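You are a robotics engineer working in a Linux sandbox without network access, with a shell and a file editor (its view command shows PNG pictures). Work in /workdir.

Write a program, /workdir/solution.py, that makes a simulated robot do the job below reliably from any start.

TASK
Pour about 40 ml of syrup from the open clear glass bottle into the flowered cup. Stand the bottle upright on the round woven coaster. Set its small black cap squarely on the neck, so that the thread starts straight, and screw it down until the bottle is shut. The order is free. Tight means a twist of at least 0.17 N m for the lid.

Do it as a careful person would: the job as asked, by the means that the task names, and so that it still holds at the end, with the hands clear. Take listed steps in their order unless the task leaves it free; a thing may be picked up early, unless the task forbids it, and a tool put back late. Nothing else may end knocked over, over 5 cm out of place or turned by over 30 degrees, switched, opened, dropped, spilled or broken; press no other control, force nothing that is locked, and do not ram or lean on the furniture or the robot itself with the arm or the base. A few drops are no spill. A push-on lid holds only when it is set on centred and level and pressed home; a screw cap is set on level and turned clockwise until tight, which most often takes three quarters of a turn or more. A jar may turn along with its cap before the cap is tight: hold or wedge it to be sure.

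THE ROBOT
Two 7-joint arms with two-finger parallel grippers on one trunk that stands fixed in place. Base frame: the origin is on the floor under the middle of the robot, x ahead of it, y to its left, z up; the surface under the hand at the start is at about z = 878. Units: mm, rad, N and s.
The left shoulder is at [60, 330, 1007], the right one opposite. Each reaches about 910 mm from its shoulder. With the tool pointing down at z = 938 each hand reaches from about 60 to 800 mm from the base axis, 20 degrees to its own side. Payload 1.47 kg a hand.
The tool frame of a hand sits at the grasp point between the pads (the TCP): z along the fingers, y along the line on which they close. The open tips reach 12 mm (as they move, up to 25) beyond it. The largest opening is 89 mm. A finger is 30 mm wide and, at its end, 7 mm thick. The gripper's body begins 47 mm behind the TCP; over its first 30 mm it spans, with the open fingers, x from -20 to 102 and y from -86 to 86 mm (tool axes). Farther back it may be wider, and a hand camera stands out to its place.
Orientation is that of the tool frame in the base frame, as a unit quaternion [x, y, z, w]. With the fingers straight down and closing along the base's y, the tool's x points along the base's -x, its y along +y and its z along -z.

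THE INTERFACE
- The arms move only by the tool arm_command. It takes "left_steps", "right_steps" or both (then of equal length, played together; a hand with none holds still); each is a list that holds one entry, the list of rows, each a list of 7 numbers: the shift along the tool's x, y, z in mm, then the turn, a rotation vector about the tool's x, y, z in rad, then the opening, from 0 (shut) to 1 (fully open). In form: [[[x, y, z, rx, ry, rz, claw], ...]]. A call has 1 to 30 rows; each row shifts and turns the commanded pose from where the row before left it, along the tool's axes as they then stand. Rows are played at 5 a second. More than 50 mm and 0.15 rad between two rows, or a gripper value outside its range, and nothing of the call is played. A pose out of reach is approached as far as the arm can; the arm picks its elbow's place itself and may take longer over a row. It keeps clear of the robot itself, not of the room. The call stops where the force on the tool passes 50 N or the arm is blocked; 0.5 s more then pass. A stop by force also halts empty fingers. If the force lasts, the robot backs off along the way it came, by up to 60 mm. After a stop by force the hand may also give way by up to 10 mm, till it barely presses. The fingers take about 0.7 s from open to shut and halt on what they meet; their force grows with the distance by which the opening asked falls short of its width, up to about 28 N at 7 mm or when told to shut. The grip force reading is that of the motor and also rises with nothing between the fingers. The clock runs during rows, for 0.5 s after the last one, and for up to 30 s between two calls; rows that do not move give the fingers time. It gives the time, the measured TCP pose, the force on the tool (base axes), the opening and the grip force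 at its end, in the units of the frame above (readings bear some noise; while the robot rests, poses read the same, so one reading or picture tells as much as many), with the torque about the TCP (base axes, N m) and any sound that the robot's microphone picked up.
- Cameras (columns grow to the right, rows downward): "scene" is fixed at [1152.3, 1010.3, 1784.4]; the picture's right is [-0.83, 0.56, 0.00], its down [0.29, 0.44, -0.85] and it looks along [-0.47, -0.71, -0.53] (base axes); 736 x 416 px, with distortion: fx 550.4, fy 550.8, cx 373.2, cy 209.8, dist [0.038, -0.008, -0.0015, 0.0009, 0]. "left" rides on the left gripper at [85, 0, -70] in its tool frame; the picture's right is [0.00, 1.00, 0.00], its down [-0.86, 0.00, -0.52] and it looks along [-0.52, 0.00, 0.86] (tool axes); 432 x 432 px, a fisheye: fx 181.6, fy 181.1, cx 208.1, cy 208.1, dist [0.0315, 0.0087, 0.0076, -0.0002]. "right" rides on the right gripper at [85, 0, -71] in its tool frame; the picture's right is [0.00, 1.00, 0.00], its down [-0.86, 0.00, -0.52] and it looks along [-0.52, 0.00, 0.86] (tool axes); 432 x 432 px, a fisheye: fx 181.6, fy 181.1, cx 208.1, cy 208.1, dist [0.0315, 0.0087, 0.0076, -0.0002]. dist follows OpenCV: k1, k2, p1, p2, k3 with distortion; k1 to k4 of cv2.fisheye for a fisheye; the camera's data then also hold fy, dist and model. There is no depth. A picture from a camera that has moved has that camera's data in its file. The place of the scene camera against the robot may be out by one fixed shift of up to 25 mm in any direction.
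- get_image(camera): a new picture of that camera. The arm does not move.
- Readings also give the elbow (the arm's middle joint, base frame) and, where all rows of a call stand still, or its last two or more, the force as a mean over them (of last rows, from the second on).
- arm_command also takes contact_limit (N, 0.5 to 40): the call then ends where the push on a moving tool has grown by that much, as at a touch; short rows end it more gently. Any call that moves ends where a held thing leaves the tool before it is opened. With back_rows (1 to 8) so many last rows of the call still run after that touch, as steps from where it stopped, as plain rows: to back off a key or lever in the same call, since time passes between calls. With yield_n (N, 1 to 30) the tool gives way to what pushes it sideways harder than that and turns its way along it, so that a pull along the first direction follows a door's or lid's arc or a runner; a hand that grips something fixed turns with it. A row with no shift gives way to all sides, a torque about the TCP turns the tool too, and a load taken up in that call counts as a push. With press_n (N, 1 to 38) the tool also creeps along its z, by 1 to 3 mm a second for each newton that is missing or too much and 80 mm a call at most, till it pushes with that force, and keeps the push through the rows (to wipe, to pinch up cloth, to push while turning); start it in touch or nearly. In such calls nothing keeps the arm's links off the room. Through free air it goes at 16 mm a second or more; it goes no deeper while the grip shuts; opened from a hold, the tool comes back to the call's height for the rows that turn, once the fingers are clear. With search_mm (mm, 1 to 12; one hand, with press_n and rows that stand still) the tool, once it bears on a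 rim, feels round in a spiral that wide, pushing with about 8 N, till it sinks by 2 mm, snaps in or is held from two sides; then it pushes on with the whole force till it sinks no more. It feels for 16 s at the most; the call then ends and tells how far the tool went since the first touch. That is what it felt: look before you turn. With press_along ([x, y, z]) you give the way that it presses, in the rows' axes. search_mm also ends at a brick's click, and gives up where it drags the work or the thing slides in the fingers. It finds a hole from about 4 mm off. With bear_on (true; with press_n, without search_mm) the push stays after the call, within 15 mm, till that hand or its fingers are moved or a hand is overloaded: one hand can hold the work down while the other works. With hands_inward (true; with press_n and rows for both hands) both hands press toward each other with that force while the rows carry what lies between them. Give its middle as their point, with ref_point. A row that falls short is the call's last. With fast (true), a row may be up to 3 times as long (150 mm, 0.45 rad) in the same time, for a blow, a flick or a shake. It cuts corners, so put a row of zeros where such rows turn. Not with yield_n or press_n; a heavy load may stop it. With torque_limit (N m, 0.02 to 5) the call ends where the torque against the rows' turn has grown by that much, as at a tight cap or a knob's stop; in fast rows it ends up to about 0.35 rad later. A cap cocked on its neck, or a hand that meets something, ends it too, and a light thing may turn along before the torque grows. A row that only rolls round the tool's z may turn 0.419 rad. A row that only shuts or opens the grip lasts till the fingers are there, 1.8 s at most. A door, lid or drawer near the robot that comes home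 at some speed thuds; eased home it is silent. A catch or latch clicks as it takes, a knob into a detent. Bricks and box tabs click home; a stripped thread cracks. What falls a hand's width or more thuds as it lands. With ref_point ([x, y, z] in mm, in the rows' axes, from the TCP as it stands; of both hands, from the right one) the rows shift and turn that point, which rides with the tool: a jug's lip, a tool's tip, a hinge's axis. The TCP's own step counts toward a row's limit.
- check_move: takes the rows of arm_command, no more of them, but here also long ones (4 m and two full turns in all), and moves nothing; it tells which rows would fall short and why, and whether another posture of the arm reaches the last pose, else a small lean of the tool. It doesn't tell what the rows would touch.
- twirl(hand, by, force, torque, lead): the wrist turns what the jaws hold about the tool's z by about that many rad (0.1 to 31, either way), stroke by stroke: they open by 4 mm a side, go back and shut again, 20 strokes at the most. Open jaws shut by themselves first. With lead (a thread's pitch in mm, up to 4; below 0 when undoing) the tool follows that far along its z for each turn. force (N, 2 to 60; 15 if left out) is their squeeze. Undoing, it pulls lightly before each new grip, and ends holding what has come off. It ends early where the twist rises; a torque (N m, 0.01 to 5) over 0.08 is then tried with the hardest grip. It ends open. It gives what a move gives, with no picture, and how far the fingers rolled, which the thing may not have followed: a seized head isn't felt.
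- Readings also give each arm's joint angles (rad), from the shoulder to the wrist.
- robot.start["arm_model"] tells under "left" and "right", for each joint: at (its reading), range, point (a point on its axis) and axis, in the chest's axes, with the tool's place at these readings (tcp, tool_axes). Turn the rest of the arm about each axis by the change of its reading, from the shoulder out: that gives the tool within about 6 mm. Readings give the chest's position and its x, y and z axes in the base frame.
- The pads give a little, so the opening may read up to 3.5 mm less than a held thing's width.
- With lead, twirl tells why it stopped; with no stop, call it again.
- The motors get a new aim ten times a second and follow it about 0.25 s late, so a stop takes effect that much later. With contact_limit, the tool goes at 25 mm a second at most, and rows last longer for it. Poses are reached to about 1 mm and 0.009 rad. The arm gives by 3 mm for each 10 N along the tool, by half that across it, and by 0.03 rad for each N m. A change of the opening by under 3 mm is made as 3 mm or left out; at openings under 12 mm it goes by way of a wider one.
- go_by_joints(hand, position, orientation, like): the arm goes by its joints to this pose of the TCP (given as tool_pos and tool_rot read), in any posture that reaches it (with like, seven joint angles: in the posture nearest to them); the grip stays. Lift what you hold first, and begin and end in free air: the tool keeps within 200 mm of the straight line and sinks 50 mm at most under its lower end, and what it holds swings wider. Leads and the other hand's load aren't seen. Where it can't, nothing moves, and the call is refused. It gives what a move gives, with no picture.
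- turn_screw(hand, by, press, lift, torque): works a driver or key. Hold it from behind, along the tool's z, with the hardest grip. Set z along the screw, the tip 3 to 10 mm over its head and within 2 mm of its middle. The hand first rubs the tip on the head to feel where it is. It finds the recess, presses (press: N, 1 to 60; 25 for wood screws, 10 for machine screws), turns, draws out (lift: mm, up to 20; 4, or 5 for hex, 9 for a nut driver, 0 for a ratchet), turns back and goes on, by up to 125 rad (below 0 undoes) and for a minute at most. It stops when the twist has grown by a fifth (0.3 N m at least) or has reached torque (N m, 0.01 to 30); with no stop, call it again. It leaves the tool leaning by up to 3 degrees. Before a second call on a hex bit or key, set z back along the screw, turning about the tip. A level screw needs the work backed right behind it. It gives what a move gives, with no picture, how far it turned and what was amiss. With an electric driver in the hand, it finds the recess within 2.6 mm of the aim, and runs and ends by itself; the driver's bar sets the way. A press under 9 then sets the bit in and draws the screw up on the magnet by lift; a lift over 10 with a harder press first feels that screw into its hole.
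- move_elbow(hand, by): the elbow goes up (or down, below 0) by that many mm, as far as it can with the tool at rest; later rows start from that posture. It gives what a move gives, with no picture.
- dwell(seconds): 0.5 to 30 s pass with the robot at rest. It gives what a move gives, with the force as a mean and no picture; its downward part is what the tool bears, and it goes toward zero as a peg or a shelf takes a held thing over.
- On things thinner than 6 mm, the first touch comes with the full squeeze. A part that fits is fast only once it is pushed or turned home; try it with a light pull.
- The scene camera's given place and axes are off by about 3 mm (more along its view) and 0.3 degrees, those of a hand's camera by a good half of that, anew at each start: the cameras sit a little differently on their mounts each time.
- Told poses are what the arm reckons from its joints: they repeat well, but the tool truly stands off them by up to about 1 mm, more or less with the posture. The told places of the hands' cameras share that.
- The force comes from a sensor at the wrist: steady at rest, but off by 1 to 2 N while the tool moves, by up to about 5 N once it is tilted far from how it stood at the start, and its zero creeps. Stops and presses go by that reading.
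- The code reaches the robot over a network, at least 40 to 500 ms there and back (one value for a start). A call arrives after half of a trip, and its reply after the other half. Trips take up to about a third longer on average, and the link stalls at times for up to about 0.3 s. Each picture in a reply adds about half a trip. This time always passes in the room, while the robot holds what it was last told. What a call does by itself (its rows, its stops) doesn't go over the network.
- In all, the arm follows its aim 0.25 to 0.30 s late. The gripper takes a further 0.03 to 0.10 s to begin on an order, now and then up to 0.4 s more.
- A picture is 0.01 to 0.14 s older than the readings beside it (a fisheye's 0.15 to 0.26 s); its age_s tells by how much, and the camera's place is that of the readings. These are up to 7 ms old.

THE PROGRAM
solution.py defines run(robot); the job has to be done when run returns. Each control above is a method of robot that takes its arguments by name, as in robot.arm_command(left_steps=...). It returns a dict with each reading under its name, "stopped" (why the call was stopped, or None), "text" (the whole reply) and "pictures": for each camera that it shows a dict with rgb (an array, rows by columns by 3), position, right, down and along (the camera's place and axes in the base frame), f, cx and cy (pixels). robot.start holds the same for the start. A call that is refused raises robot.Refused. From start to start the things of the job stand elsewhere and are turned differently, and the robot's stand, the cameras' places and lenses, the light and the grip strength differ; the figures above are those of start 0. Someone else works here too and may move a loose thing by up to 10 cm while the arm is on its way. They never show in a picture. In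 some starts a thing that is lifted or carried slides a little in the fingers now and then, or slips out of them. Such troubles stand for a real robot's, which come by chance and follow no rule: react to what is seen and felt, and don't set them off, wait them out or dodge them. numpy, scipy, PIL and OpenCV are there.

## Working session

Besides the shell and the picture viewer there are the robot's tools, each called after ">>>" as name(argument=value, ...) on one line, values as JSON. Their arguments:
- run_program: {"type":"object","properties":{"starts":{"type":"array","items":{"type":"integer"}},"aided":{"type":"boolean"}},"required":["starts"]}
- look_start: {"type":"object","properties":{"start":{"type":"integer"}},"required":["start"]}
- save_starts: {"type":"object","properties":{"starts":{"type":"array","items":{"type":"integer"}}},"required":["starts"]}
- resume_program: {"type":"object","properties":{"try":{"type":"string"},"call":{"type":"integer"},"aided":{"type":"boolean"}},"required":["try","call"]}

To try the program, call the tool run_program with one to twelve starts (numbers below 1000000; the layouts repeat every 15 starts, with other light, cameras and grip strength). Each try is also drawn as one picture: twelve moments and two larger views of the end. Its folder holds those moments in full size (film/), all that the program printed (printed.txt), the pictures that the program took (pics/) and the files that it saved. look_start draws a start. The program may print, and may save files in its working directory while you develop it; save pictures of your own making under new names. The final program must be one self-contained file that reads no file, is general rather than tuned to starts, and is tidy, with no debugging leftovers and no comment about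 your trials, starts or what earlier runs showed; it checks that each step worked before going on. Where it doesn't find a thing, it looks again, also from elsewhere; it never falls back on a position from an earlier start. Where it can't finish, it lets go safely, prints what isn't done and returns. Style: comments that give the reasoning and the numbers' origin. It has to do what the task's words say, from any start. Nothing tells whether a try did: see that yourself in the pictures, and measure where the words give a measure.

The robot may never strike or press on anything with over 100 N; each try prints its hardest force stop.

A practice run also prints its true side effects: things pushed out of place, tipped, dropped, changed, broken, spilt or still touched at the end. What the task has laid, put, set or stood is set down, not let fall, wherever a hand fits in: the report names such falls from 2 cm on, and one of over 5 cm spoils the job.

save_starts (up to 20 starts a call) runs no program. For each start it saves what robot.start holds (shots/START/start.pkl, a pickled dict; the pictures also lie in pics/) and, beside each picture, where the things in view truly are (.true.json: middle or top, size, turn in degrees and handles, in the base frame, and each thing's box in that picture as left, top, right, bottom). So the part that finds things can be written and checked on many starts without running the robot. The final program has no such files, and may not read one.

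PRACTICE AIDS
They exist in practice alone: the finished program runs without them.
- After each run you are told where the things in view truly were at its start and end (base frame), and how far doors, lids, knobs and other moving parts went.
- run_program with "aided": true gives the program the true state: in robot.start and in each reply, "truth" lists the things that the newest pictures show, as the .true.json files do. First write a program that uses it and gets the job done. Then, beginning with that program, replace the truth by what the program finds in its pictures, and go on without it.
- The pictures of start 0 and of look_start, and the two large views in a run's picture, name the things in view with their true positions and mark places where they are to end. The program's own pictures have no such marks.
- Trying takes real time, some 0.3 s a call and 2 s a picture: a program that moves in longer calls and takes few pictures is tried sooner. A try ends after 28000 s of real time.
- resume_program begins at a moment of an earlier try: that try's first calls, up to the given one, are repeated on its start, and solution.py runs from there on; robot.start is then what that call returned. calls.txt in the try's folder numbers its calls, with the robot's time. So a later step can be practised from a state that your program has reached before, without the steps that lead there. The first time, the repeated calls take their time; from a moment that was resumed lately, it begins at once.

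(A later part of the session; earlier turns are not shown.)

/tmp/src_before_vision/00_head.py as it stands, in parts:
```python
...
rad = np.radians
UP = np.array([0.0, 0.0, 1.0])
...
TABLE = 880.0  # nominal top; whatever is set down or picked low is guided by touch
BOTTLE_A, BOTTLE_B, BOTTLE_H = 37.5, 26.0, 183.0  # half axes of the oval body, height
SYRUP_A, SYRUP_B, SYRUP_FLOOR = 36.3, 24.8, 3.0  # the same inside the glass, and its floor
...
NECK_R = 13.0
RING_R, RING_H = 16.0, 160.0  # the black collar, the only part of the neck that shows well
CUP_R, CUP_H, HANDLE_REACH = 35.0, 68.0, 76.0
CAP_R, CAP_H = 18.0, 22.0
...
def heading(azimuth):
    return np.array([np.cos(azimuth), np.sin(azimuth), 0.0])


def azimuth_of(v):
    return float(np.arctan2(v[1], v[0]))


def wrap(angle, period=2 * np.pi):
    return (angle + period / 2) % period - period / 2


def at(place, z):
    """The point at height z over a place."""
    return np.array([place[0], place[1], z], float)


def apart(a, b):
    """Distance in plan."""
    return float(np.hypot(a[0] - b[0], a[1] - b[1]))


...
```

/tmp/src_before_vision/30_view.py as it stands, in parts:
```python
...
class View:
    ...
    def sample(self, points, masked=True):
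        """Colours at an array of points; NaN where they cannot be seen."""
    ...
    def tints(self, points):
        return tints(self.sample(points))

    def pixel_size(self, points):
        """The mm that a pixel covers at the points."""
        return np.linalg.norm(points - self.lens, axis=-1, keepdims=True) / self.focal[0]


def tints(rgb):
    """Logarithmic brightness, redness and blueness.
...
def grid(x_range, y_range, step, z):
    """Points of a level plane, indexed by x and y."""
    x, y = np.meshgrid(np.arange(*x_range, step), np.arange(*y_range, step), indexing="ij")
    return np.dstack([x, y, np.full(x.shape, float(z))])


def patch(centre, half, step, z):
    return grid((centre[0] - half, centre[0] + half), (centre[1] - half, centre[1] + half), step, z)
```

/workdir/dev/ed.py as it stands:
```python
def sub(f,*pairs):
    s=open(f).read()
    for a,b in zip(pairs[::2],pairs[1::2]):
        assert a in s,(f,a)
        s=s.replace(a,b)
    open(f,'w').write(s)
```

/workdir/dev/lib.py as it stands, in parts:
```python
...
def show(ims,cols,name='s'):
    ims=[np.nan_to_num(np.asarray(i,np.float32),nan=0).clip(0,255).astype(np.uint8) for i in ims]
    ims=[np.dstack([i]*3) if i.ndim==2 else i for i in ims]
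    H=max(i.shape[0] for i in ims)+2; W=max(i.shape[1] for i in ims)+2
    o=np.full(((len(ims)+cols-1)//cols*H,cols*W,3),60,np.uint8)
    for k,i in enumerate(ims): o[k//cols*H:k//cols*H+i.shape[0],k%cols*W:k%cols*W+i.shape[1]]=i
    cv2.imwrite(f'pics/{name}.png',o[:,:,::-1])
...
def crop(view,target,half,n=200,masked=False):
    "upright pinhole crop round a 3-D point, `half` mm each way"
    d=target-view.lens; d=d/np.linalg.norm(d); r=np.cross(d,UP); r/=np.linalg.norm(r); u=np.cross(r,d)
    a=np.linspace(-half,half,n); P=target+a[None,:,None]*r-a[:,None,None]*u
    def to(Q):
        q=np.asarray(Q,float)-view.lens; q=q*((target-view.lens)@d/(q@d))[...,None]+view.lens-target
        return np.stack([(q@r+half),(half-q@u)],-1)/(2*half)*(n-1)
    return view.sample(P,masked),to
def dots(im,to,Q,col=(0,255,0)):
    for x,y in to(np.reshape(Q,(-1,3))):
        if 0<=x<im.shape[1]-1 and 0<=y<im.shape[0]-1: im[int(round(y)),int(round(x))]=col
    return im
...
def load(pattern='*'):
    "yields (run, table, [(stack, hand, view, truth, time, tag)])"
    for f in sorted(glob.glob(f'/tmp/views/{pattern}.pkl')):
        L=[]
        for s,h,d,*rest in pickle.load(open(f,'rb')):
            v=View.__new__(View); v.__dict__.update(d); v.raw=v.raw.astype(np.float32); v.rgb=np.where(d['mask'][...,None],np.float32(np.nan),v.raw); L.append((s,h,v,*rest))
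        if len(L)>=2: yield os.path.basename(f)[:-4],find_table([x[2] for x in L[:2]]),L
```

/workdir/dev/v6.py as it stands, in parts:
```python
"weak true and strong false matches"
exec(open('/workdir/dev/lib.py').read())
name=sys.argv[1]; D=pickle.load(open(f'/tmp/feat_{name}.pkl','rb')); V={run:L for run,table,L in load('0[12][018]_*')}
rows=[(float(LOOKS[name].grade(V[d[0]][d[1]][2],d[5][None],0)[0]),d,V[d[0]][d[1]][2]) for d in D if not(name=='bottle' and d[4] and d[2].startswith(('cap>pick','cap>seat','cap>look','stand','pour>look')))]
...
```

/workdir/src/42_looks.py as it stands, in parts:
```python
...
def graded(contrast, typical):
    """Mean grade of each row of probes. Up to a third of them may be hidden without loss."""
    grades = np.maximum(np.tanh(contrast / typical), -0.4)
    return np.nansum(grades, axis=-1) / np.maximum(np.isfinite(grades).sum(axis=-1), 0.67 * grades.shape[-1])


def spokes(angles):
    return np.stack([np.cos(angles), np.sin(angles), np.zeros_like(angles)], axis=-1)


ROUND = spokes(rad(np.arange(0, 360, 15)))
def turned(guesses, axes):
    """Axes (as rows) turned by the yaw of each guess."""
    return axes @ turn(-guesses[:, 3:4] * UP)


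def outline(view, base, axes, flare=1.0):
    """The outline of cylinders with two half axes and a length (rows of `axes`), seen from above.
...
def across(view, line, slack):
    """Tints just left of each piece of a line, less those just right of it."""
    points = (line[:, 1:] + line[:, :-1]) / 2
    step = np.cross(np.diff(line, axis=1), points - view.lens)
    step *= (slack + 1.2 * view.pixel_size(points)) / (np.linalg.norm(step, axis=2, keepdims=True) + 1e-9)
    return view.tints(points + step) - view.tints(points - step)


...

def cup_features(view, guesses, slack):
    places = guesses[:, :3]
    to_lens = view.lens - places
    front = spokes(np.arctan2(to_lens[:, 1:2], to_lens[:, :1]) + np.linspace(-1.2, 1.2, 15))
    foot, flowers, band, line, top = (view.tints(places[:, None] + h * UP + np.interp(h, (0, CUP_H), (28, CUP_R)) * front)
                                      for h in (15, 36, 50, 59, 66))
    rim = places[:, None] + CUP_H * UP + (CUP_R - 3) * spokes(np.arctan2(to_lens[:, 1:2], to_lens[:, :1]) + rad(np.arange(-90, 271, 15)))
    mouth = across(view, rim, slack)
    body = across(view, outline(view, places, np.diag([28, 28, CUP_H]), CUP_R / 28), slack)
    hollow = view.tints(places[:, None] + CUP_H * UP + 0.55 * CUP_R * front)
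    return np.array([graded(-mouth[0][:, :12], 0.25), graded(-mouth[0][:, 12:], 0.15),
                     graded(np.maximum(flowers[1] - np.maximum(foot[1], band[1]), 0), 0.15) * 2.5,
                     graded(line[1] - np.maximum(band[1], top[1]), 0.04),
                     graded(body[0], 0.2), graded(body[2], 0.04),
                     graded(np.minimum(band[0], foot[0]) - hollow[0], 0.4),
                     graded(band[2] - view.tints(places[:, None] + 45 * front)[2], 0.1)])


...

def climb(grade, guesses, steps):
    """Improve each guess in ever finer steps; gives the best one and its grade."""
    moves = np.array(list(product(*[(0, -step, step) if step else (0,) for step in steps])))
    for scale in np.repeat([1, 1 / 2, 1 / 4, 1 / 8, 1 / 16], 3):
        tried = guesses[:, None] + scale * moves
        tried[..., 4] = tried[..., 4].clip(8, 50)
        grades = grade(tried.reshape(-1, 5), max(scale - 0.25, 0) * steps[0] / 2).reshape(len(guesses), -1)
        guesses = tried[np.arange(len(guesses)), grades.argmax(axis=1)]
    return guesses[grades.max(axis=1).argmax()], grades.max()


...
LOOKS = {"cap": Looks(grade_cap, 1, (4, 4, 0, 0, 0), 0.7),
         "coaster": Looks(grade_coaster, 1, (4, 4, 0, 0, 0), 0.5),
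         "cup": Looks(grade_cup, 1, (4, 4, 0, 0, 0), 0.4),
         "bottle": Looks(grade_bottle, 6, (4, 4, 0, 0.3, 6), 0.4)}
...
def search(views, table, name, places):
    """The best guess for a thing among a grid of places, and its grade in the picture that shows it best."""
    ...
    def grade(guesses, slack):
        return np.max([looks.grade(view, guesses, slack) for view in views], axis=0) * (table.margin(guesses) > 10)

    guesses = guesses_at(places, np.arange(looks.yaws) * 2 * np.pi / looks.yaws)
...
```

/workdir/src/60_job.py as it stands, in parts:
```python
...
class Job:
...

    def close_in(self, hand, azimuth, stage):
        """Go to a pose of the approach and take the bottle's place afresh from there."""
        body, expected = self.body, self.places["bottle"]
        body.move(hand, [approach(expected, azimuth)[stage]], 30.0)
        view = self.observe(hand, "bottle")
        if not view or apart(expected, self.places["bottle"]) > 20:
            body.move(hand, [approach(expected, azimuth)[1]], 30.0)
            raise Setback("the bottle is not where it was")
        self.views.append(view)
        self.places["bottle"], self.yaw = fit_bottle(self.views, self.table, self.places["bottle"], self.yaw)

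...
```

```bash
cd /workdir && free -m && python3 - <<'E'
exec(open('dev/ed.py').read())
s=open('src/42_looks.py').read()
a=s.index('def cup_features'); b=s.index('def climb')
s=s[:a]+'''def both(first, second):
    """A grade that is high only if both are: clutter seldom has more than one of the cues."""
    return np.sqrt(np.maximum(first, 0.02) * np.maximum(second, 0.02))


def cup_features(view, guesses, slack):
    places = guesses[:, None, :3]
    to_lens = view.lens - places
    around = spokes(np.arctan2(to_lens[..., 1], to_lens[..., 0]) + rad(np.arange(-75, 286, 12)))
    foot, flowers, band, line, top = (view.tints(places + h * UP + np.interp(h, (0, CUP_H), (CUP_FOOT_R, CUP_R))
                                                 * around[:, :13]) for h in (15, 36, 50, 59, 66))
    mouth = -across(view, places + CUP_H * UP + (CUP_R - 3) * around, slack)[0]
    wall = across(view, outline(view, guesses[:, :3], np.diag([CUP_FOOT_R, CUP_FOOT_R, CUP_H]), CUP_R / CUP_FOOT_R), slack)
    return np.array([graded(mouth[:, :13], 0.3), graded(mouth[:, 13:], 0.15),
                     np.minimum(2.5 * graded(np.maximum(flowers[1] - np.maximum(foot[1], band[1]), 0), 0.15), 1),
                     graded(line[1] - np.maximum(band[1], top[1]), 0.04),
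                     graded(wall[0], 0.2), graded(wall[2], 0.04)])


def grade_cup(view, guesses, slack):
    f = cup_features(view, guesses, slack)
    return both(0.5 * f[0] + 0.15 * f[1] + 0.2 * f[2] + 0.15 * f[3], 0.6 * f[4] + 0.4 * f[5])


def grade_collar(view, guesses, slack):
    """A thin ring of one colour, unlike what lies on both sides of it."""
    middle = guesses[:, None, :3] + RING_H * UP
    gap = 1.8 + slack + 1.3 * view.pixel_size(middle)
    ring, within, without = (view.tints(middle + (RING_R + more) * ROUND) for more in (0, -gap, gap))
    on, *beside = (np.linalg.norm(part - np.median(ring, axis=2, keepdims=True), axis=0) for part in (ring, within, without))
    return graded(np.minimum(*beside) - on, 0.2)


# The label's border: 54 degrees each way round one broad face, from 23 to 112 mm high.
LABEL = np.array([(BOTTLE_A * np.sin(a), -BOTTLE_B * np.cos(a), h) for a, h in
                  [(a, 23) for a in rad(np.arange(-54, 54, 18))] + [(rad(54), h) for h in np.arange(23, 112, 14.9)]
                  + [(a, 112) for a in rad(np.arange(54, -54, -18))] + [(rad(-54), h) for h in np.arange(112, 22, -14.8)]])


def bottle_features(view, guesses, slack):
    places = guesses[:, :3]
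    axes = turned(guesses, np.diag([SYRUP_A, SYRUP_B, 0]))
    axes[:, 2, 2] = guesses[:, 4]
    bright, red, _ = across(view, outline(view, places + SYRUP_FLOOR * UP, axes), slack)
    border = places[:, None] + turned(guesses, LABEL)
    outward = turned(guesses, (LABEL[1:] + LABEL[:-1]) * [BOTTLE_A ** -2, BOTTLE_B ** -2, 0])
    label = across(view, border, slack) * np.sign(np.sum(outward * (view.lens - border[:, 1:]), axis=2))
    return np.array([graded(-bright[:, :12], 0.5), graded(-bright[:, 12:], 0.5), graded(red, 0.12),
                     graded(label[2] - label[1] + 0.3 * label[0], 0.25), grade_collar(view, guesses, slack)])


def grade_bottle(view, guesses, slack):
    f = bottle_features(view, guesses, slack)
    return both(0.45 * f[0] + 0.3 * f[1] + 0.25 * f[2], 0.75 * f[3] + 0.25 * f[4])


'''+s[b:]
open('src/42_looks.py','w').write(s)
sub('src/42_looks.py','''        return np.max([looks.grade(view, guesses, slack) for view in views], axis=0) * (table.margin(guesses) > 10)
''','''        grades = [looks.grade(view, guesses, slack) * view.overlooks(guesses[:, :3]) for view in views]
        return np.max(grades, axis=0) * (table.margin(guesses) > 10)
''')
sub('src/30_view.py','''    def pixel_size(''','''    def overlooks(self, places):
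        """Whether places on the table are seen from 12 degrees or more; flatter, distances are lost."""
        to_lens = self.lens - places
        return to_lens[..., 2] > 0.2 * np.linalg.norm(to_lens, axis=-1)

    def pixel_size(''')
sub('src/00_head.py','CUP_R, CUP_H, HANDLE_REACH = 35.0, 68.0, 76.0','CUP_R, CUP_FOOT_R, CUP_H, HANDLE_REACH = 35.0, 28.0, 68.0, 76.0','RING_R, RING_H = 16.0','RING_R, RING_H = 16.3')
E
cat > dev/v3.py <<'E'
"v3.py NAME: features of true and false matches in all views -> /tmp/feat_NAME.pkl, pics/NAME.png"
exec(open('/workdir/dev/lib.py').read())
name=sys.argv[1]; F={'cup':cup_features,'bottle':bottle_features}.get(name,lambda *a:np.zeros((1,1))); looks=LOOKS[name]; out=[]
class Off:
    def __init__(s,t,p): s.t,s.p=t,p
    def margin(s,g): return np.where(np.hypot(*(g[...,:2]-s.p[:2]).T)>45,s.t.margin(g),-1)
def pic(v,g):
    im,to=crop(v,g[:3]+UP*{'bottle':80,'cup':40}.get(name,5),115 if name=='bottle' else 80,170,True)
    if name=='bottle':
        ax=turned(g[None],np.diag([SYRUP_A,SYRUP_B,g[4]])); dots(im,to,outline(v,g[None,:3]+3*UP,ax)); dots(im,to,g[:3]+turned(g[None],LABEL),(0,0,255)); dots(im,to,g[:3]+160*UP+16*ROUND[::2])
    elif name=='cup': dots(im,to,outline(v,g[None,:3],np.diag([28,28,CUP_H]),35/28))
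    return np.nan_to_num(im).astype(np.uint8)
for run,table,L in load(sys.argv[2] if len(sys.argv)>2 else '0[12][018]_*'):
    for k,(s,h,v,T,tt,tag) in enumerate(L):
        if run=='020_start18' and k>30 or name not in T or T[name]['centre'][2]>1000: continue
        if not(s.endswith('observe') or s=='survey') or k>8 and k%2: continue
        if name=='bottle' and not('inspect' in s or 'close_in' in s or s=='survey'): continue
        t=at(T[name]['centre'],TABLE)
        if s!='survey' and apart(v.lens,t)>400: continue
        if np.isfinite(v.sample(t[None]+[[0,0,10],[0,0,50],[30,0,30],[-30,0,30],[0,30,30],[0,-30,30]])).all() and v.overlooks(t):
            g,sc=search([v],table,name,patch(t,20,7,TABLE))
            out.append((run,k,s,h,1,g,t,v.lens,F(v,g[None],0)[:,0],rad(T[name]['yaw']),sc,pic(v,g)))
        P=grid((table.near,table.near+760),(table.right,table.left),8,TABLE) if s=='survey' else patch(t,130,7,TABLE)
        g,sc=search([v],Off(table,t),name,P)
        out.append((run,k,s,h,0,g,t,v.lens,F(v,g[None],0)[:,0],0,sc,pic(v,g)))
pickle.dump(out,open(f'/tmp/feat_{name}.pkl','wb'))
out.sort(key=lambda d:d[10])
show([label(d[11],f'{d[0][9:]}.{d[1]} {"T" if d[4] else "F"} {d[10]:.2f}') for d in [d for d in out if d[4]][:20]+[d for d in out if not d[4]][::-1][:20]],10,name)
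E
cat > dev/v4.py <<'E'
exec(open('/workdir/dev/lib.py').read())
name=sys.argv[1]; D=pickle.load(open(f'/tmp/feat_{name}.pkl','rb'))
X=np.array([[*d[8],d[10]] for d in D]); y=np.array([d[4] for d in D]); dist=np.array([np.linalg.norm(d[7]-d[5][:3]) for d in D])
for lab,m in (('true near',(y==1)&(dist<400)),('true far',(y==1)&(dist>=400)),('false',y==0)):
    print(lab,m.sum()); print(np.percentile(X[m],[0,10,50,90,100],axis=0))
E={}
for d in D:
    if d[4]:
        u=heading(azimuth_of(d[6]-d[7])); e=d[5][:3]-d[6]; E.setdefault((d[2][-32:],d[3]),[]).append((e@u,np.cross(u,e)[2],np.degrees(wrap(d[5][3]-d[9]))*(name=='bottle'),d[10]))
for k,v in E.items(): v=np.array(v); print(k,len(v),'mean',v.mean(0),'sd',v.std(0),'max',np.abs(v).max(0)[:3],'min',v[:,3].min().round(2))
E
time (python3 dev/v3.py bottle & python3 dev/v3.py cup; wait); python3 dev/v4.py cup; python3 dev/v4.py bottle
```

```text
               total        used        free      shared  buff/cache   available
Mem:            3984         342        3451          13         410        3642
Swap:              0           0           0
true near 139
[[ 0.03 -0.4   0.   -0.27  0.09 -0.03  0.26]
 [ 0.22 -0.37  0.56  0.15  0.36  0.25  0.38]
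 [ 0.82 -0.07  1.    0.94  0.56  0.63  0.62]
 [ 0.96  0.47  1.    0.99  0.87  0.87  0.8 ]
 [ 1.    0.91  1.    1.    0.96  0.92  0.85]]
true far 45
[[ 0.54 -0.4   0.01 -0.28  0.03  0.27  0.27]
 [ 0.8  -0.3   0.24 -0.12  0.22  0.35  0.43]
 [ 0.92  0.51  0.81  0.15  0.41  0.81  0.64]
 [ 0.98  0.81  1.    0.45  0.8   0.91  0.74]
 [ 0.99  0.87  1.    0.93  0.98  0.95  0.79]]
false 230
[[-0.01 -0.33  0.   -0.4  -0.09 -0.05  0.02]
 [ 0.14 -0.11  0.   -0.37  0.05  0.09  0.11]
 [ 0.52  0.04  0.15 -0.19  0.22  0.32  0.28]
 [ 0.81  0.32  0.92  0.18  0.37  0.5   0.4 ]
 [ 0.96  0.63  1.    1.    0.62  0.72  0.49]]
('survey', 'left') 17 mean [-1.25 -2.9   0.    0.51] sd [3.07 1.5  0.   0.12] max [7.49 5.48 0.  ] min 0.27
('survey', 'right') 18 mean [-2.19 -1.02  0.    0.68] sd [2.9  2.58 0.   0.06] max [6.29 5.31 0.  ] min 0.57
('pour>look>observe', 'right') 22 mean [-1.7  -0.86  0.    0.72] sd [2.51 2.19 0.   0.09] max [5.67 4.8  0.  ] min 0.56
('ttle>inspect_bottle>look>observe', 'right') 12 mean [ 0.19 -1.7   0.    0.69] sd [0.92 2.41 0.   0.03] max [1.66 6.69 0.  ] min 0.64
('ke_bottle>grasp>close_in>observe', 'left') 9 mean [ 2.42 -2.53  0.    0.49] sd [4.84 2.52 0.   0.13] max [9.69 7.41 0.  ] min 0.35
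('pour>regrip>close_in>observe', 'left') 47 mean [ 4.44 -1.46  0.    0.48] sd [8.27 3.15 0.   0.09] max [19.39  7.24  0.  ] min 0.32
('pour>pulse>observe', 'right') 31 mean [-0.49 -1.69  0.    0.76] sd [2.85 2.28 0.   0.07] max [5.84 4.35 0.  ] min 0.64
('cap>regrip>close_in>observe', 'left') 1 mean [17.44 -9.    0.    0.5 ] sd [0. 0. 0. 0.] max [17.44  9.    0.  ] min 0.5
('cap>pick_cap>observe', 'right') 2 mean [ 1.47 -1.57  0.    0.43] sd [3.07 0.13 0.   0.17] max [4.55 1.7  0.  ] min 0.26
('cap>pick_cap>look>observe', 'right') 3 mean [-0.01 -2.21  0.    0.68] sd [0.55 0.35 0.   0.04] max [0.77 2.54 0.  ] min 0.63
('ttle>inspect_bottle>look>observe', 'left') 9 mean [ 0.87 -0.26  0.    0.43] sd [3.66 2.   0.   0.11] max [7.58 3.33 0.  ] min 0.26
('cap>look>observe', 'right') 1 mean [-4.84 -4.36  0.    0.69] sd [0. 0. 0. 0.] max [4.84 4.36 0.  ] min 0.69
('stand_on_coaster>observe', 'left') 1 mean [ 13.71 -10.52   0.     0.53] sd [0. 0. 0. 0.] max [13.71 10.52  0.  ] min 0.53
('rry>lift>regrip>close_in>observe', 'left') 2 mean [ 5.82 -0.55  0.    0.59] sd [11.54  1.8   0.    0.08] max [17.36  2.35  0.  ] min 0.51
('ke_bottle>grasp>close_in>observe', 'right') 6 mean [2.64 1.6  0.   0.64] sd [2.04 1.37 0.   0.03] max [6.37 3.58 0.  ] min 0.6
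('rry>lift>regrip>close_in>observe', 'right') 1 mean [1.66 2.4  0.   0.66] sd [0. 0. 0. 0.] max [1.66 2.4  0.  ] min 0.66
('lse>lift>regrip>close_in>observe', 'left') 2 mean [16.89  3.13  0.    0.5 ] sd [0.28 0.03 0.   0.  ] max [17.18  3.15  0.  ] min 0.5
true near 162
[[ 0.11 -0.06 -0.07  0.19 -0.26  0.21]
 [ 0.31  0.25  0.22  0.31 -0.1   0.33]
 [ 0.75  0.48  0.45  0.46  0.    0.42]
 [ 0.86  0.69  0.65  0.67  0.65  0.55]
 [ 0.91  0.9   0.85  0.84  1.    0.67]]
true far 36
[[-0.08  0.11  0.16  0.26 -0.11  0.22]
 [ 0.58  0.22  0.24  0.34 -0.09  0.4 ]
 [ 0.83  0.53  0.49  0.53  0.01  0.55]
 [ 0.92  0.89  0.88  0.78  0.57  0.65]
 [ 0.95  0.94  0.92  0.91  0.85  0.72]]
false 198
[[-0.01 -0.07  0.01  0.14 -0.26  0.15]
 [ 0.13  0.18  0.14  0.24 -0.16  0.22]
 [ 0.25  0.47  0.39  0.39 -0.04  0.32]
 [ 0.62  0.73  0.64  0.61  0.01  0.41]
 [ 0.99  0.94  0.96  0.75  0.22  0.52]]
('survey', 'left') 18 mean [ 1.5  -2.96  1.02  0.57] sd [5.6  2.37 9.36 0.08] max [16.54  7.39 23.67] min 0.42
('survey', 'right') 18 mean [2.75 0.62 2.66 0.49] sd [ 9.22  4.3  37.6   0.14] max [ 26.14  14.05 130.85] min 0.22
('ttle>inspect_bottle>look>observe', 'right') 38 mean [ 1.11 -1.02 10.21  0.43] sd [ 5.8   2.1  36.48  0.12] max [ 23.65   5.59 170.19] min 0.21
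('ke_bottle>grasp>close_in>observe', 'left') 28 mean [-0.39 -1.55  5.34  0.45] sd [ 3.06  1.73 30.92  0.07] max [  8.     5.93 164.82] min 0.26
('pour>regrip>close_in>observe', 'left') 47 mean [ 1.96 -0.23  1.77  0.39] sd [ 7.29  2.64 76.95  0.05] max [ 30.22   9.23 178.01] min 0.26
('cap>regrip>close_in>observe', 'left') 7 mean [ 1.02 -0.63  0.78  0.46] sd [1.99 2.18 2.5  0.06] max [4.03 3.13 6.48] min 0.33
('ttle>inspect_bottle>look>observe', 'left') 14 mean [-0.47 -1.71 -0.68  0.51] sd [1.65 1.15 2.17 0.07] max [4.37 3.55 5.  ] min 0.33
('rry>lift>regrip>close_in>observe', 'left') 5 mean [-0.81 -0.79  1.26  0.44] sd [1.95 1.79 2.51 0.06] max [3.16 3.09 6.03] min 0.37
('ke_bottle>grasp>close_in>observe', 'right') 20 mean [ 3.83 -0.47 -7.77  0.49] sd [ 9.17  2.19 35.3   0.08] max [ 30.26   4.36 160.55] min 0.38
('rry>lift>regrip>close_in>observe', 'right') 1 mean [  1.09  -5.04 -46.04   0.33] sd [0. 0. 0. 0.] max [ 1.09  5.04 46.04] min 0.33
('lse>lift>regrip>close_in>observe', 'left') 2 mean [2.35 0.86 2.11 0.38] sd [0.26 0.71 1.11 0.01] max [2.61 1.57 3.22] min 0.37
real	2m11.191s
user	2m29.045s
sys	0m1.983s
```

View /workdir/pics/bottle.png

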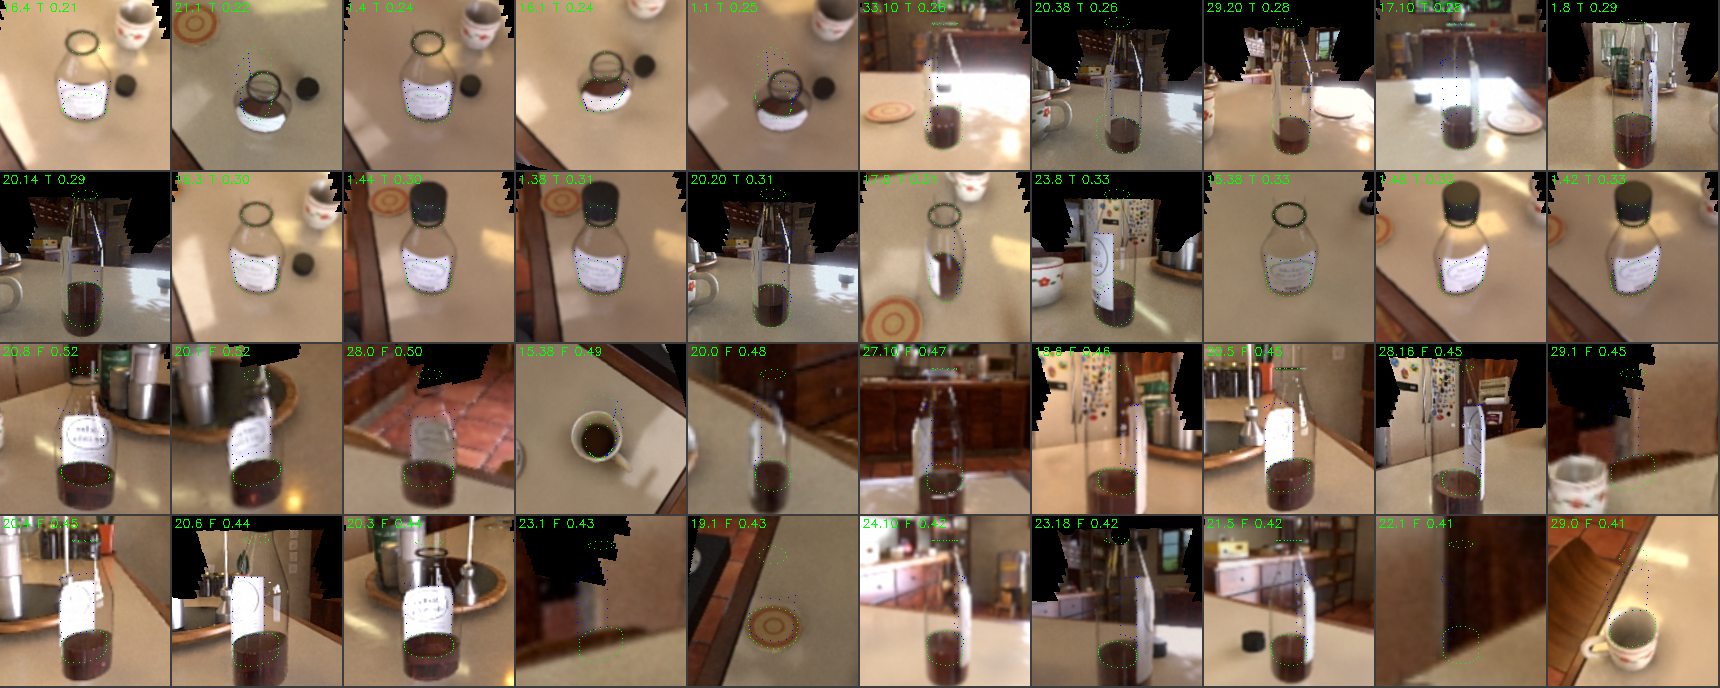

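View /workdir/pics/cup.png

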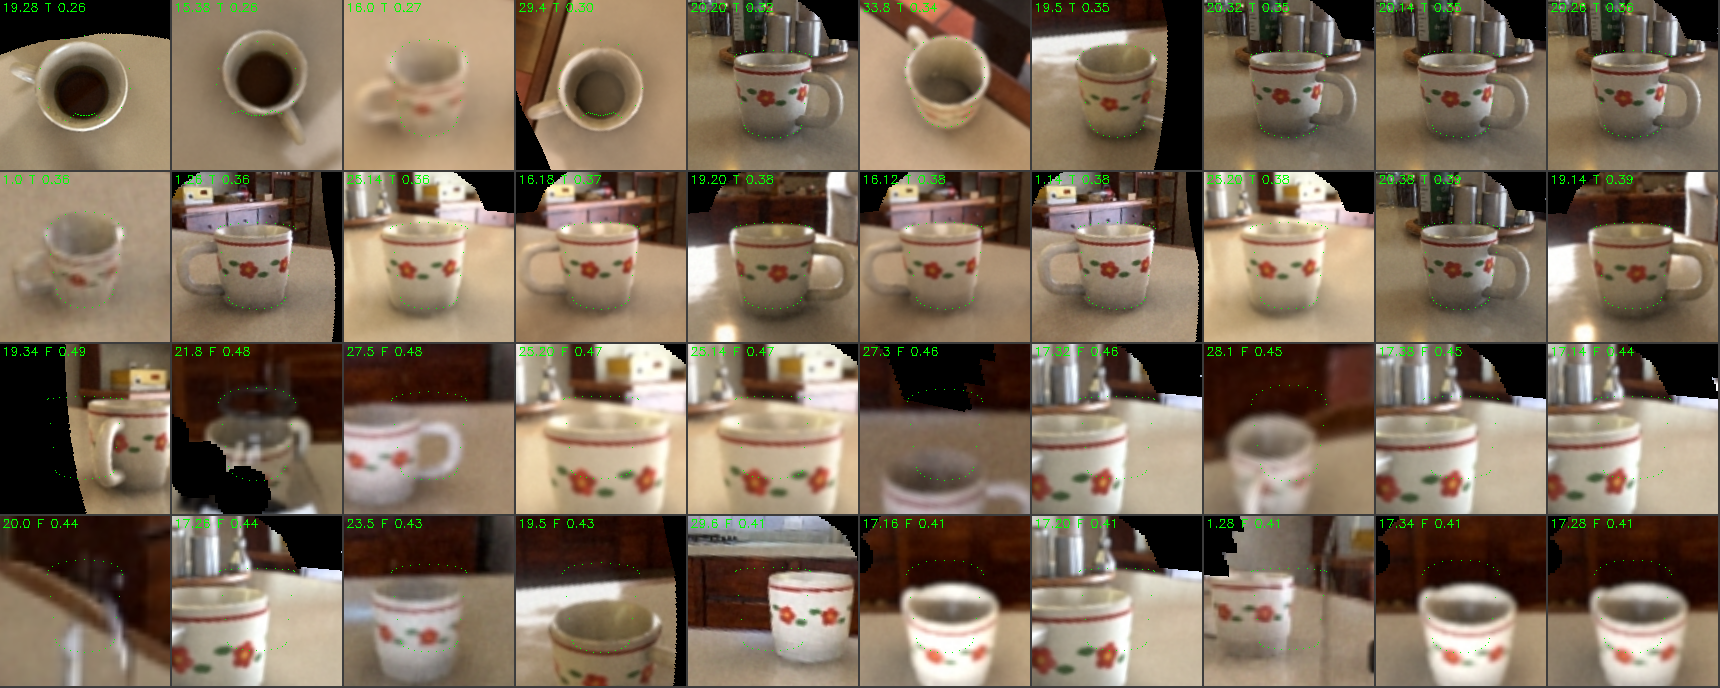

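```bash
cd /workdir && python3 - <<'E'
exec(open('dev/ed.py').read())
s=open('src/42_looks.py').read()
a=s.index('def both'); b=s.index('def cup_features'); s=s[:a]+s[b:]
open('src/42_looks.py','w').write(s)
sub('src/42_looks.py','''    f = cup_features(view, guesses, slack)
    return both(0.5 * f[0] + 0.15 * f[1] + 0.2 * f[2] + 0.15 * f[3], 0.6 * f[4] + 0.4 * f[5])''',
'''    return np.array([0.25, 0.1, 0.15, 0.2, 0.15, 0.15]) @ cup_features(view, guesses, slack)''',
'''    f = bottle_features(view, guesses, slack)
    return both(0.45 * f[0] + 0.3 * f[1] + 0.25 * f[2], 0.75 * f[3] + 0.25 * f[4])''',
'''    return np.array([0.4, 0.25, 0.25, 0.1]) @ bottle_features(view, guesses, slack)''',
'''np.array([graded(-bright[:, :12], 0.5), graded(-bright[:, 12:], 0.5), graded(red, 0.12),''','''np.array([graded(syrup[:, :12], 0.5), graded(syrup[:, 12:], 0.5),''',
'''    border = places[:, None] + turned''','''    syrup = np.minimum(-bright, 0.15 + 4 * red)
    border = places[:, None] + turned''')
E
time (python3 dev/v3.py bottle & (python3 dev/v3.py cup; python3 dev/v3.py cap; python3 dev/v3.py coaster); wait); for n in cup bottle cap coaster; do python3 dev/v4.py $n; done
```

```text
true near 139
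[[ 0.06 -0.4   0.   -0.27 -0.06 -0.15  0.21]
 [ 0.24 -0.37  0.56  0.19  0.31  0.19  0.47]
 [ 0.83 -0.08  1.    0.96  0.55  0.64  0.64]
 [ 0.96  0.47  1.    1.    0.86  0.85  0.8 ]
 [ 1.    0.92  1.    1.    0.96  0.92  0.83]]
true far 45
[[ 0.54 -0.4   0.02 -0.28  0.02  0.22  0.35]
 [ 0.8  -0.3   0.25 -0.1   0.18  0.3   0.43]
 [ 0.93  0.53  0.81  0.16  0.4   0.8   0.61]
 [ 0.98  0.83  1.    0.53  0.8   0.91  0.69]
 [ 0.99  0.88  1.    0.94  0.96  0.94  0.77]]
false 230
[[-0.23 -0.32  0.   -0.4  -0.22 -0.08  0.  ]
 [ 0.08 -0.04  0.   -0.24 -0.12  0.03  0.12]
 [ 0.59  0.21  0.2  -0.    0.07  0.22  0.29]
 [ 0.87  0.61  0.97  0.49  0.27  0.41  0.4 ]
 [ 0.98  0.96  1.    1.    0.57  0.67  0.5 ]]
('survey', 'left') 17 mean [-1.59 -2.4   0.    0.5 ] sd [2.92 1.42 0.   0.1 ] max [8.06 5.12 0.  ] min 0.35
('survey', 'right') 18 mean [-1.73 -0.96  0.    0.61] sd [2.94 2.36 0.   0.05] max [5.82 5.55 0.  ] min 0.51
('pour>look>observe', 'right') 22 mean [-1.52 -0.63  0.    0.69] sd [2.33 1.94 0.   0.11] max [5.14 3.67 0.  ] min 0.47
('ttle>inspect_bottle>look>observe', 'right') 12 mean [ 0.67 -1.34  0.    0.72] sd [1.27 2.17 0.   0.04] max [2.56 6.33 0.  ] min 0.64
('ke_bottle>grasp>close_in>observe', 'left') 9 mean [ 1.78 -1.64  0.    0.63] sd [4.97 2.53 0.   0.09] max [9.69 7.41 0.  ] min 0.53
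('pour>regrip>close_in>observe', 'left') 47 mean [ 3.97 -1.25  0.    0.55] sd [8.49 3.14 0.   0.07] max [18.61  7.01  0.  ] min 0.43
('pour>pulse>observe', 'right') 31 mean [-0.68 -1.31  0.    0.77] sd [2.84 1.98 0.   0.07] max [5.99 3.6  0.  ] min 0.58
('cap>regrip>close_in>observe', 'left') 1 mean [18.16 -9.55  0.    0.56] sd [0. 0. 0. 0.] max [18.16  9.55  0.  ] min 0.56
('cap>pick_cap>observe', 'right') 2 mean [ 2.12 -1.65  0.    0.39] sd [3.47 0.24 0.   0.18] max [5.59 1.88 0.  ] min 0.21
('cap>pick_cap>look>observe', 'right') 3 mean [ 0.18 -1.97  0.    0.75] sd [0.58 0.32 0.   0.03] max [0.87 2.41 0.  ] min 0.73
('ttle>inspect_bottle>look>observe', 'left') 9 mean [ 1.34 -0.96  0.    0.47] sd [2.23 1.93 0.   0.17] max [6.1 3.3 0. ] min 0.24
('cap>look>observe', 'right') 1 mean [-5.38 -4.2   0.    0.73] sd [0. 0. 0. 0.] max [5.38 4.2  0.  ] min 0.73
('stand_on_coaster>observe', 'left') 1 mean [ 14.06 -10.57   0.     0.57] sd [0. 0. 0. 0.] max [14.06 10.57  0.  ] min 0.57
('rry>lift>regrip>close_in>observe', 'left') 2 mean [ 4.7  -1.27  0.    0.65] sd [10.43  1.08  0.    0.05] max [15.13  2.35  0.  ] min 0.6
('ke_bottle>grasp>close_in>observe', 'right') 6 mean [2.79 1.4  0.   0.68] sd [2.4  1.77 0.   0.04] max [6.77 4.13 0.  ] min 0.63
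('rry>lift>regrip>close_in>observe', 'right') 1 mean [1.66 2.4  0.   0.68] sd [0. 0. 0. 0.] max [1.66 2.4  0.  ] min 0.68
('lse>lift>regrip>close_in>observe', 'left') 2 mean [17.28  3.06  0.    0.55] sd [0.45 0.03 0.   0.  ] max [17.73  3.09  0.  ] min 0.55
true near 162
[[ 0.17 -0.17  0.12 -0.3   0.29]
 [ 0.35  0.24  0.29 -0.1   0.4 ]
 [ 0.75  0.46  0.42  0.    0.51]
 [ 0.85  0.68  0.68  0.7   0.61]
 [ 0.89  0.87  0.84  1.    0.71]]
true far 36
[[ 0.53  0.09 -0.03 -0.18  0.42]
 [ 0.7   0.21  0.26 -0.1   0.48]
 [ 0.85  0.52  0.49  0.01  0.63]
 [ 0.92  0.9   0.78  0.53  0.72]
 [ 0.95  0.92  0.91  0.88  0.77]]
false 198
[[ 0.03  0.03 -0.05 -0.27  0.16]
 [ 0.19  0.19  0.11 -0.17  0.22]
 [ 0.35  0.45  0.3  -0.05  0.33]
 [ 0.62  0.74  0.52  0.01  0.43]
 [ 0.97  0.93  0.74  0.21  0.62]]
('survey', 'left') 18 mean [ 0.91 -2.51 -0.9   0.65] sd [3.62 2.22 5.99 0.07] max [ 8.82  6.71 17.85] min 0.47
('survey', 'right') 18 mean [ 3.16 -0.83  8.36  0.57] sd [ 8.69  1.57 69.43  0.1 ] max [ 22.53   3.58 171.89] min 0.42
('ttle>inspect_bottle>look>observe', 'right') 38 mean [ 0.26 -1.01  0.29  0.47] sd [ 3.75  2.01 38.97  0.12] max [ 14.02   6.99 175.38] min 0.29
('ke_bottle>grasp>close_in>observe', 'left') 28 mean [ 0.44 -1.56 -7.26  0.55] sd [ 2.98  1.26 33.29  0.05] max [  6.9    3.59 179.62] min 0.45
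('pour>regrip>close_in>observe', 'left') 47 mean [-0.53 -0.58 19.08  0.51] sd [ 2.73  1.23 54.47  0.05] max [  6.18   2.88 179.09] min 0.44
('cap>regrip>close_in>observe', 'left') 7 mean [ 1.09 -1.02  0.1   0.54] sd [1.75 2.   3.29 0.04] max [3.8  3.39 6.48] min 0.46
('ttle>inspect_bottle>look>observe', 'left') 14 mean [-0.64 -1.84 -0.86  0.54] sd [1.28 1.29 2.16 0.08] max [2.43 3.65 5.  ] min 0.36
('rry>lift>regrip>close_in>observe', 'left') 5 mean [-0.82 -1.41  0.15  0.53] sd [1.99 1.48 1.47 0.05] max [3.16 3.58 2.06] min 0.47
('ke_bottle>grasp>close_in>observe', 'right') 20 mean [ 1.81 -0.46 -7.48  0.55] sd [ 6.94  2.15 35.19  0.07] max [ 29.91   4.35 160.55] min 0.4
('rry>lift>regrip>close_in>observe', 'right') 1 mean [-1.78  1.35  2.14  0.43] sd [0. 0. 0. 0.] max [1.78 1.35 2.14] min 0.43
('lse>lift>regrip>close_in>observe', 'left') 2 mean [2.28 0.3  2.03 0.47] sd [0.34 0.95 3.18 0.  ] max [2.63 1.25 5.21] min 0.47
true near 110
[[ 0.   -0.01]
 [ 0.    0.27]
 [ 0.    0.8 ]
 [ 0.    0.9 ]
 [ 0.    0.96]]
true far 55
[[0.   0.27]
 [0.   0.69]
 [0.   0.89]
 [0.   0.94]
 [0.   0.97]]
false 244
[[0.   0.  ]
 [0.   0.02]
 [0.   0.17]
 [0.   0.43]
 [0.   0.63]]
('survey', 'left') 13 mean [-1.27 -2.19  0.    0.9 ] sd [2.81 2.13 0.   0.05] max [6.55 6.39 0.  ] min 0.84
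('survey', 'right') 18 mean [-1.18 -1.06  0.    0.89] sd [1.87 1.96 0.   0.04] max [4.3 3.6 0. ] min 0.82
('pour>look>observe', 'right') 10 mean [-0.23 -1.56  0.    0.84] sd [1.79 0.85 0.   0.05] max [2.82 2.83 0.  ] min 0.77
('ttle>inspect_bottle>look>observe', 'right') 27 mean [-1.26 -0.52  0.    0.84] sd [1.94 1.56 0.   0.08] max [5.26 3.01 0.  ] min 0.56
('ke_bottle>grasp>close_in>observe', 'left') 16 mean [-1.42 -1.11  0.    0.67] sd [3.03 1.77 0.   0.25] max [7.01 4.44 0.  ] min 0.09
('pour>pulse>observe', 'right') 16 mean [-0.93 -1.56  0.    0.86] sd [0.99 1.07 0.   0.06] max [2.53 2.87 0.  ] min 0.76
('cap>regrip>close_in>observe', 'left') 7 mean [-3.57 -2.08  0.    0.73] sd [5.07 1.55 0.   0.12] max [10.82  4.12  0.  ] min 0.5
('cap>pick_cap>observe', 'right') 7 mean [-1.28 -0.06  0.    0.8 ] sd [1.17 1.19 0.   0.05] max [2.25 2.04 0.  ] min 0.73
('cap>pick_cap>look>observe', 'right') 10 mean [-0.93 -0.29  0.    0.84] sd [1.23 1.56 0.   0.06] max [3.04 2.21 0.  ] min 0.73
('ttle>inspect_bottle>look>observe', 'left') 5 mean [-1.09 -1.22  0.    0.59] sd [1.33 1.58 0.   0.17] max [3.25 3.5  0.  ] min 0.27
('pour>regrip>close_in>observe', 'left') 20 mean [-5.01 -0.49  0.    0.31] sd [6.89 1.72 0.   0.21] max [14.85  3.59  0.  ] min -0.01
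('cap>look>observe', 'right') 6 mean [-1.87 -0.05  0.    0.85] sd [1.63 1.83 0.   0.03] max [4.73 2.78 0.  ] min 0.8
('rry>lift>regrip>close_in>observe', 'left') 3 mean [0.56 1.98 0.   0.32] sd [2.95 2.24 0.   0.25] max [3.57 3.72 0.  ] min 0.14
('ke_bottle>grasp>close_in>observe', 'right') 7 mean [-3.32 -0.51  0.    0.88] sd [3.59 1.46 0.   0.05] max [8.69 2.04 0.  ] min 0.8
true near 70
[[0.   0.02]
 [0.   0.05]
 [0.   0.76]
 [0.   0.88]
 [0.   0.9 ]]
true far 67
[[0.   0.03]
 [0.   0.55]
 [0.   0.79]
 [0.   0.86]
 [0.   0.89]]
false 278
[[0.   0.  ]
 [0.   0.03]
 [0.   0.17]
 [0.   0.25]
 [0.   0.41]]
('survey', 'left') 17 mean [ 0.64 -0.54  0.    0.7 ] sd [2.05 2.36 0.   0.13] max [3.52 4.88 0.  ] min 0.38
('survey', 'right') 18 mean [-1.77 -0.3   0.    0.83] sd [2.19 2.25 0.   0.06] max [5.91 4.16 0.  ] min 0.71
('pour>look>observe', 'right') 9 mean [-1.33 -0.1   0.    0.8 ] sd [2.01 1.58 0.   0.1 ] max [5.37 2.78 0.  ] min 0.64
('ttle>inspect_bottle>look>observe', 'right') 19 mean [-1.61 -0.24  0.    0.8 ] sd [2.81 2.32 0.   0.06] max [6.79 4.26 0.  ] min 0.68
('cap>look>observe', 'right') 7 mean [ 0.27 -0.71  0.    0.84] sd [2.81 2.94 0.   0.05] max [5.01 4.26 0.  ] min 0.76
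('pour>pulse>observe', 'right') 8 mean [-2.01 -1.9   0.    0.87] sd [2.05 2.04 0.   0.02] max [5.11 4.78 0.  ] min 0.84
('cap>regrip>close_in>observe', 'left') 3 mean [-2.54 -2.25  0.    0.77] sd [2.77 0.5  0.   0.04] max [4.61 2.95 0.  ] min 0.72
('stand_on_coaster>look>observe', 'right') 7 mean [-1.52  0.    0.    0.81] sd [2.18 1.67 0.   0.05] max [5.04 2.98 0.  ] min 0.75
('stand_on_coaster>observe', 'left') 8 mean [ 5.06 -1.96  0.    0.16] sd [10.02 10.88  0.    0.12] max [18.74 27.57  0.  ] min 0.05
('ttle>inspect_bottle>look>observe', 'left') 8 mean [-0.52 -0.28  0.    0.72] sd [1.95 2.61 0.   0.09] max [3.33 4.58 0.  ] min 0.58
('ke_bottle>grasp>close_in>observe', 'left') 8 mean [-0.83  0.05  0.    0.35] sd [ 8.72 12.81  0.    0.29] max [20.46 27.63  0.  ] min 0.03
('pour>regrip>close_in>observe', 'left') 20 mean [-4.28 -4.65  0.    0.19] sd [10.75 13.13  0.    0.18] max [20.8  26.62  0.  ] min 0.02
('ke_bottle>grasp>close_in>observe', 'right') 4 mean [-3.64 -0.03  0.    0.82] sd [3.67 1.73 0.   0.04] max [7.24 2.48 0.  ] min 0.77
('cap>pick_cap>look>observe', 'right') 1 mean [0.98 2.01 0.   0.87] sd [0. 0. 0. 0.] max [0.98 2.01 0.  ] min 0.87
real	2m11.371s
user	2m43.383s
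sys	0m3.546s
```

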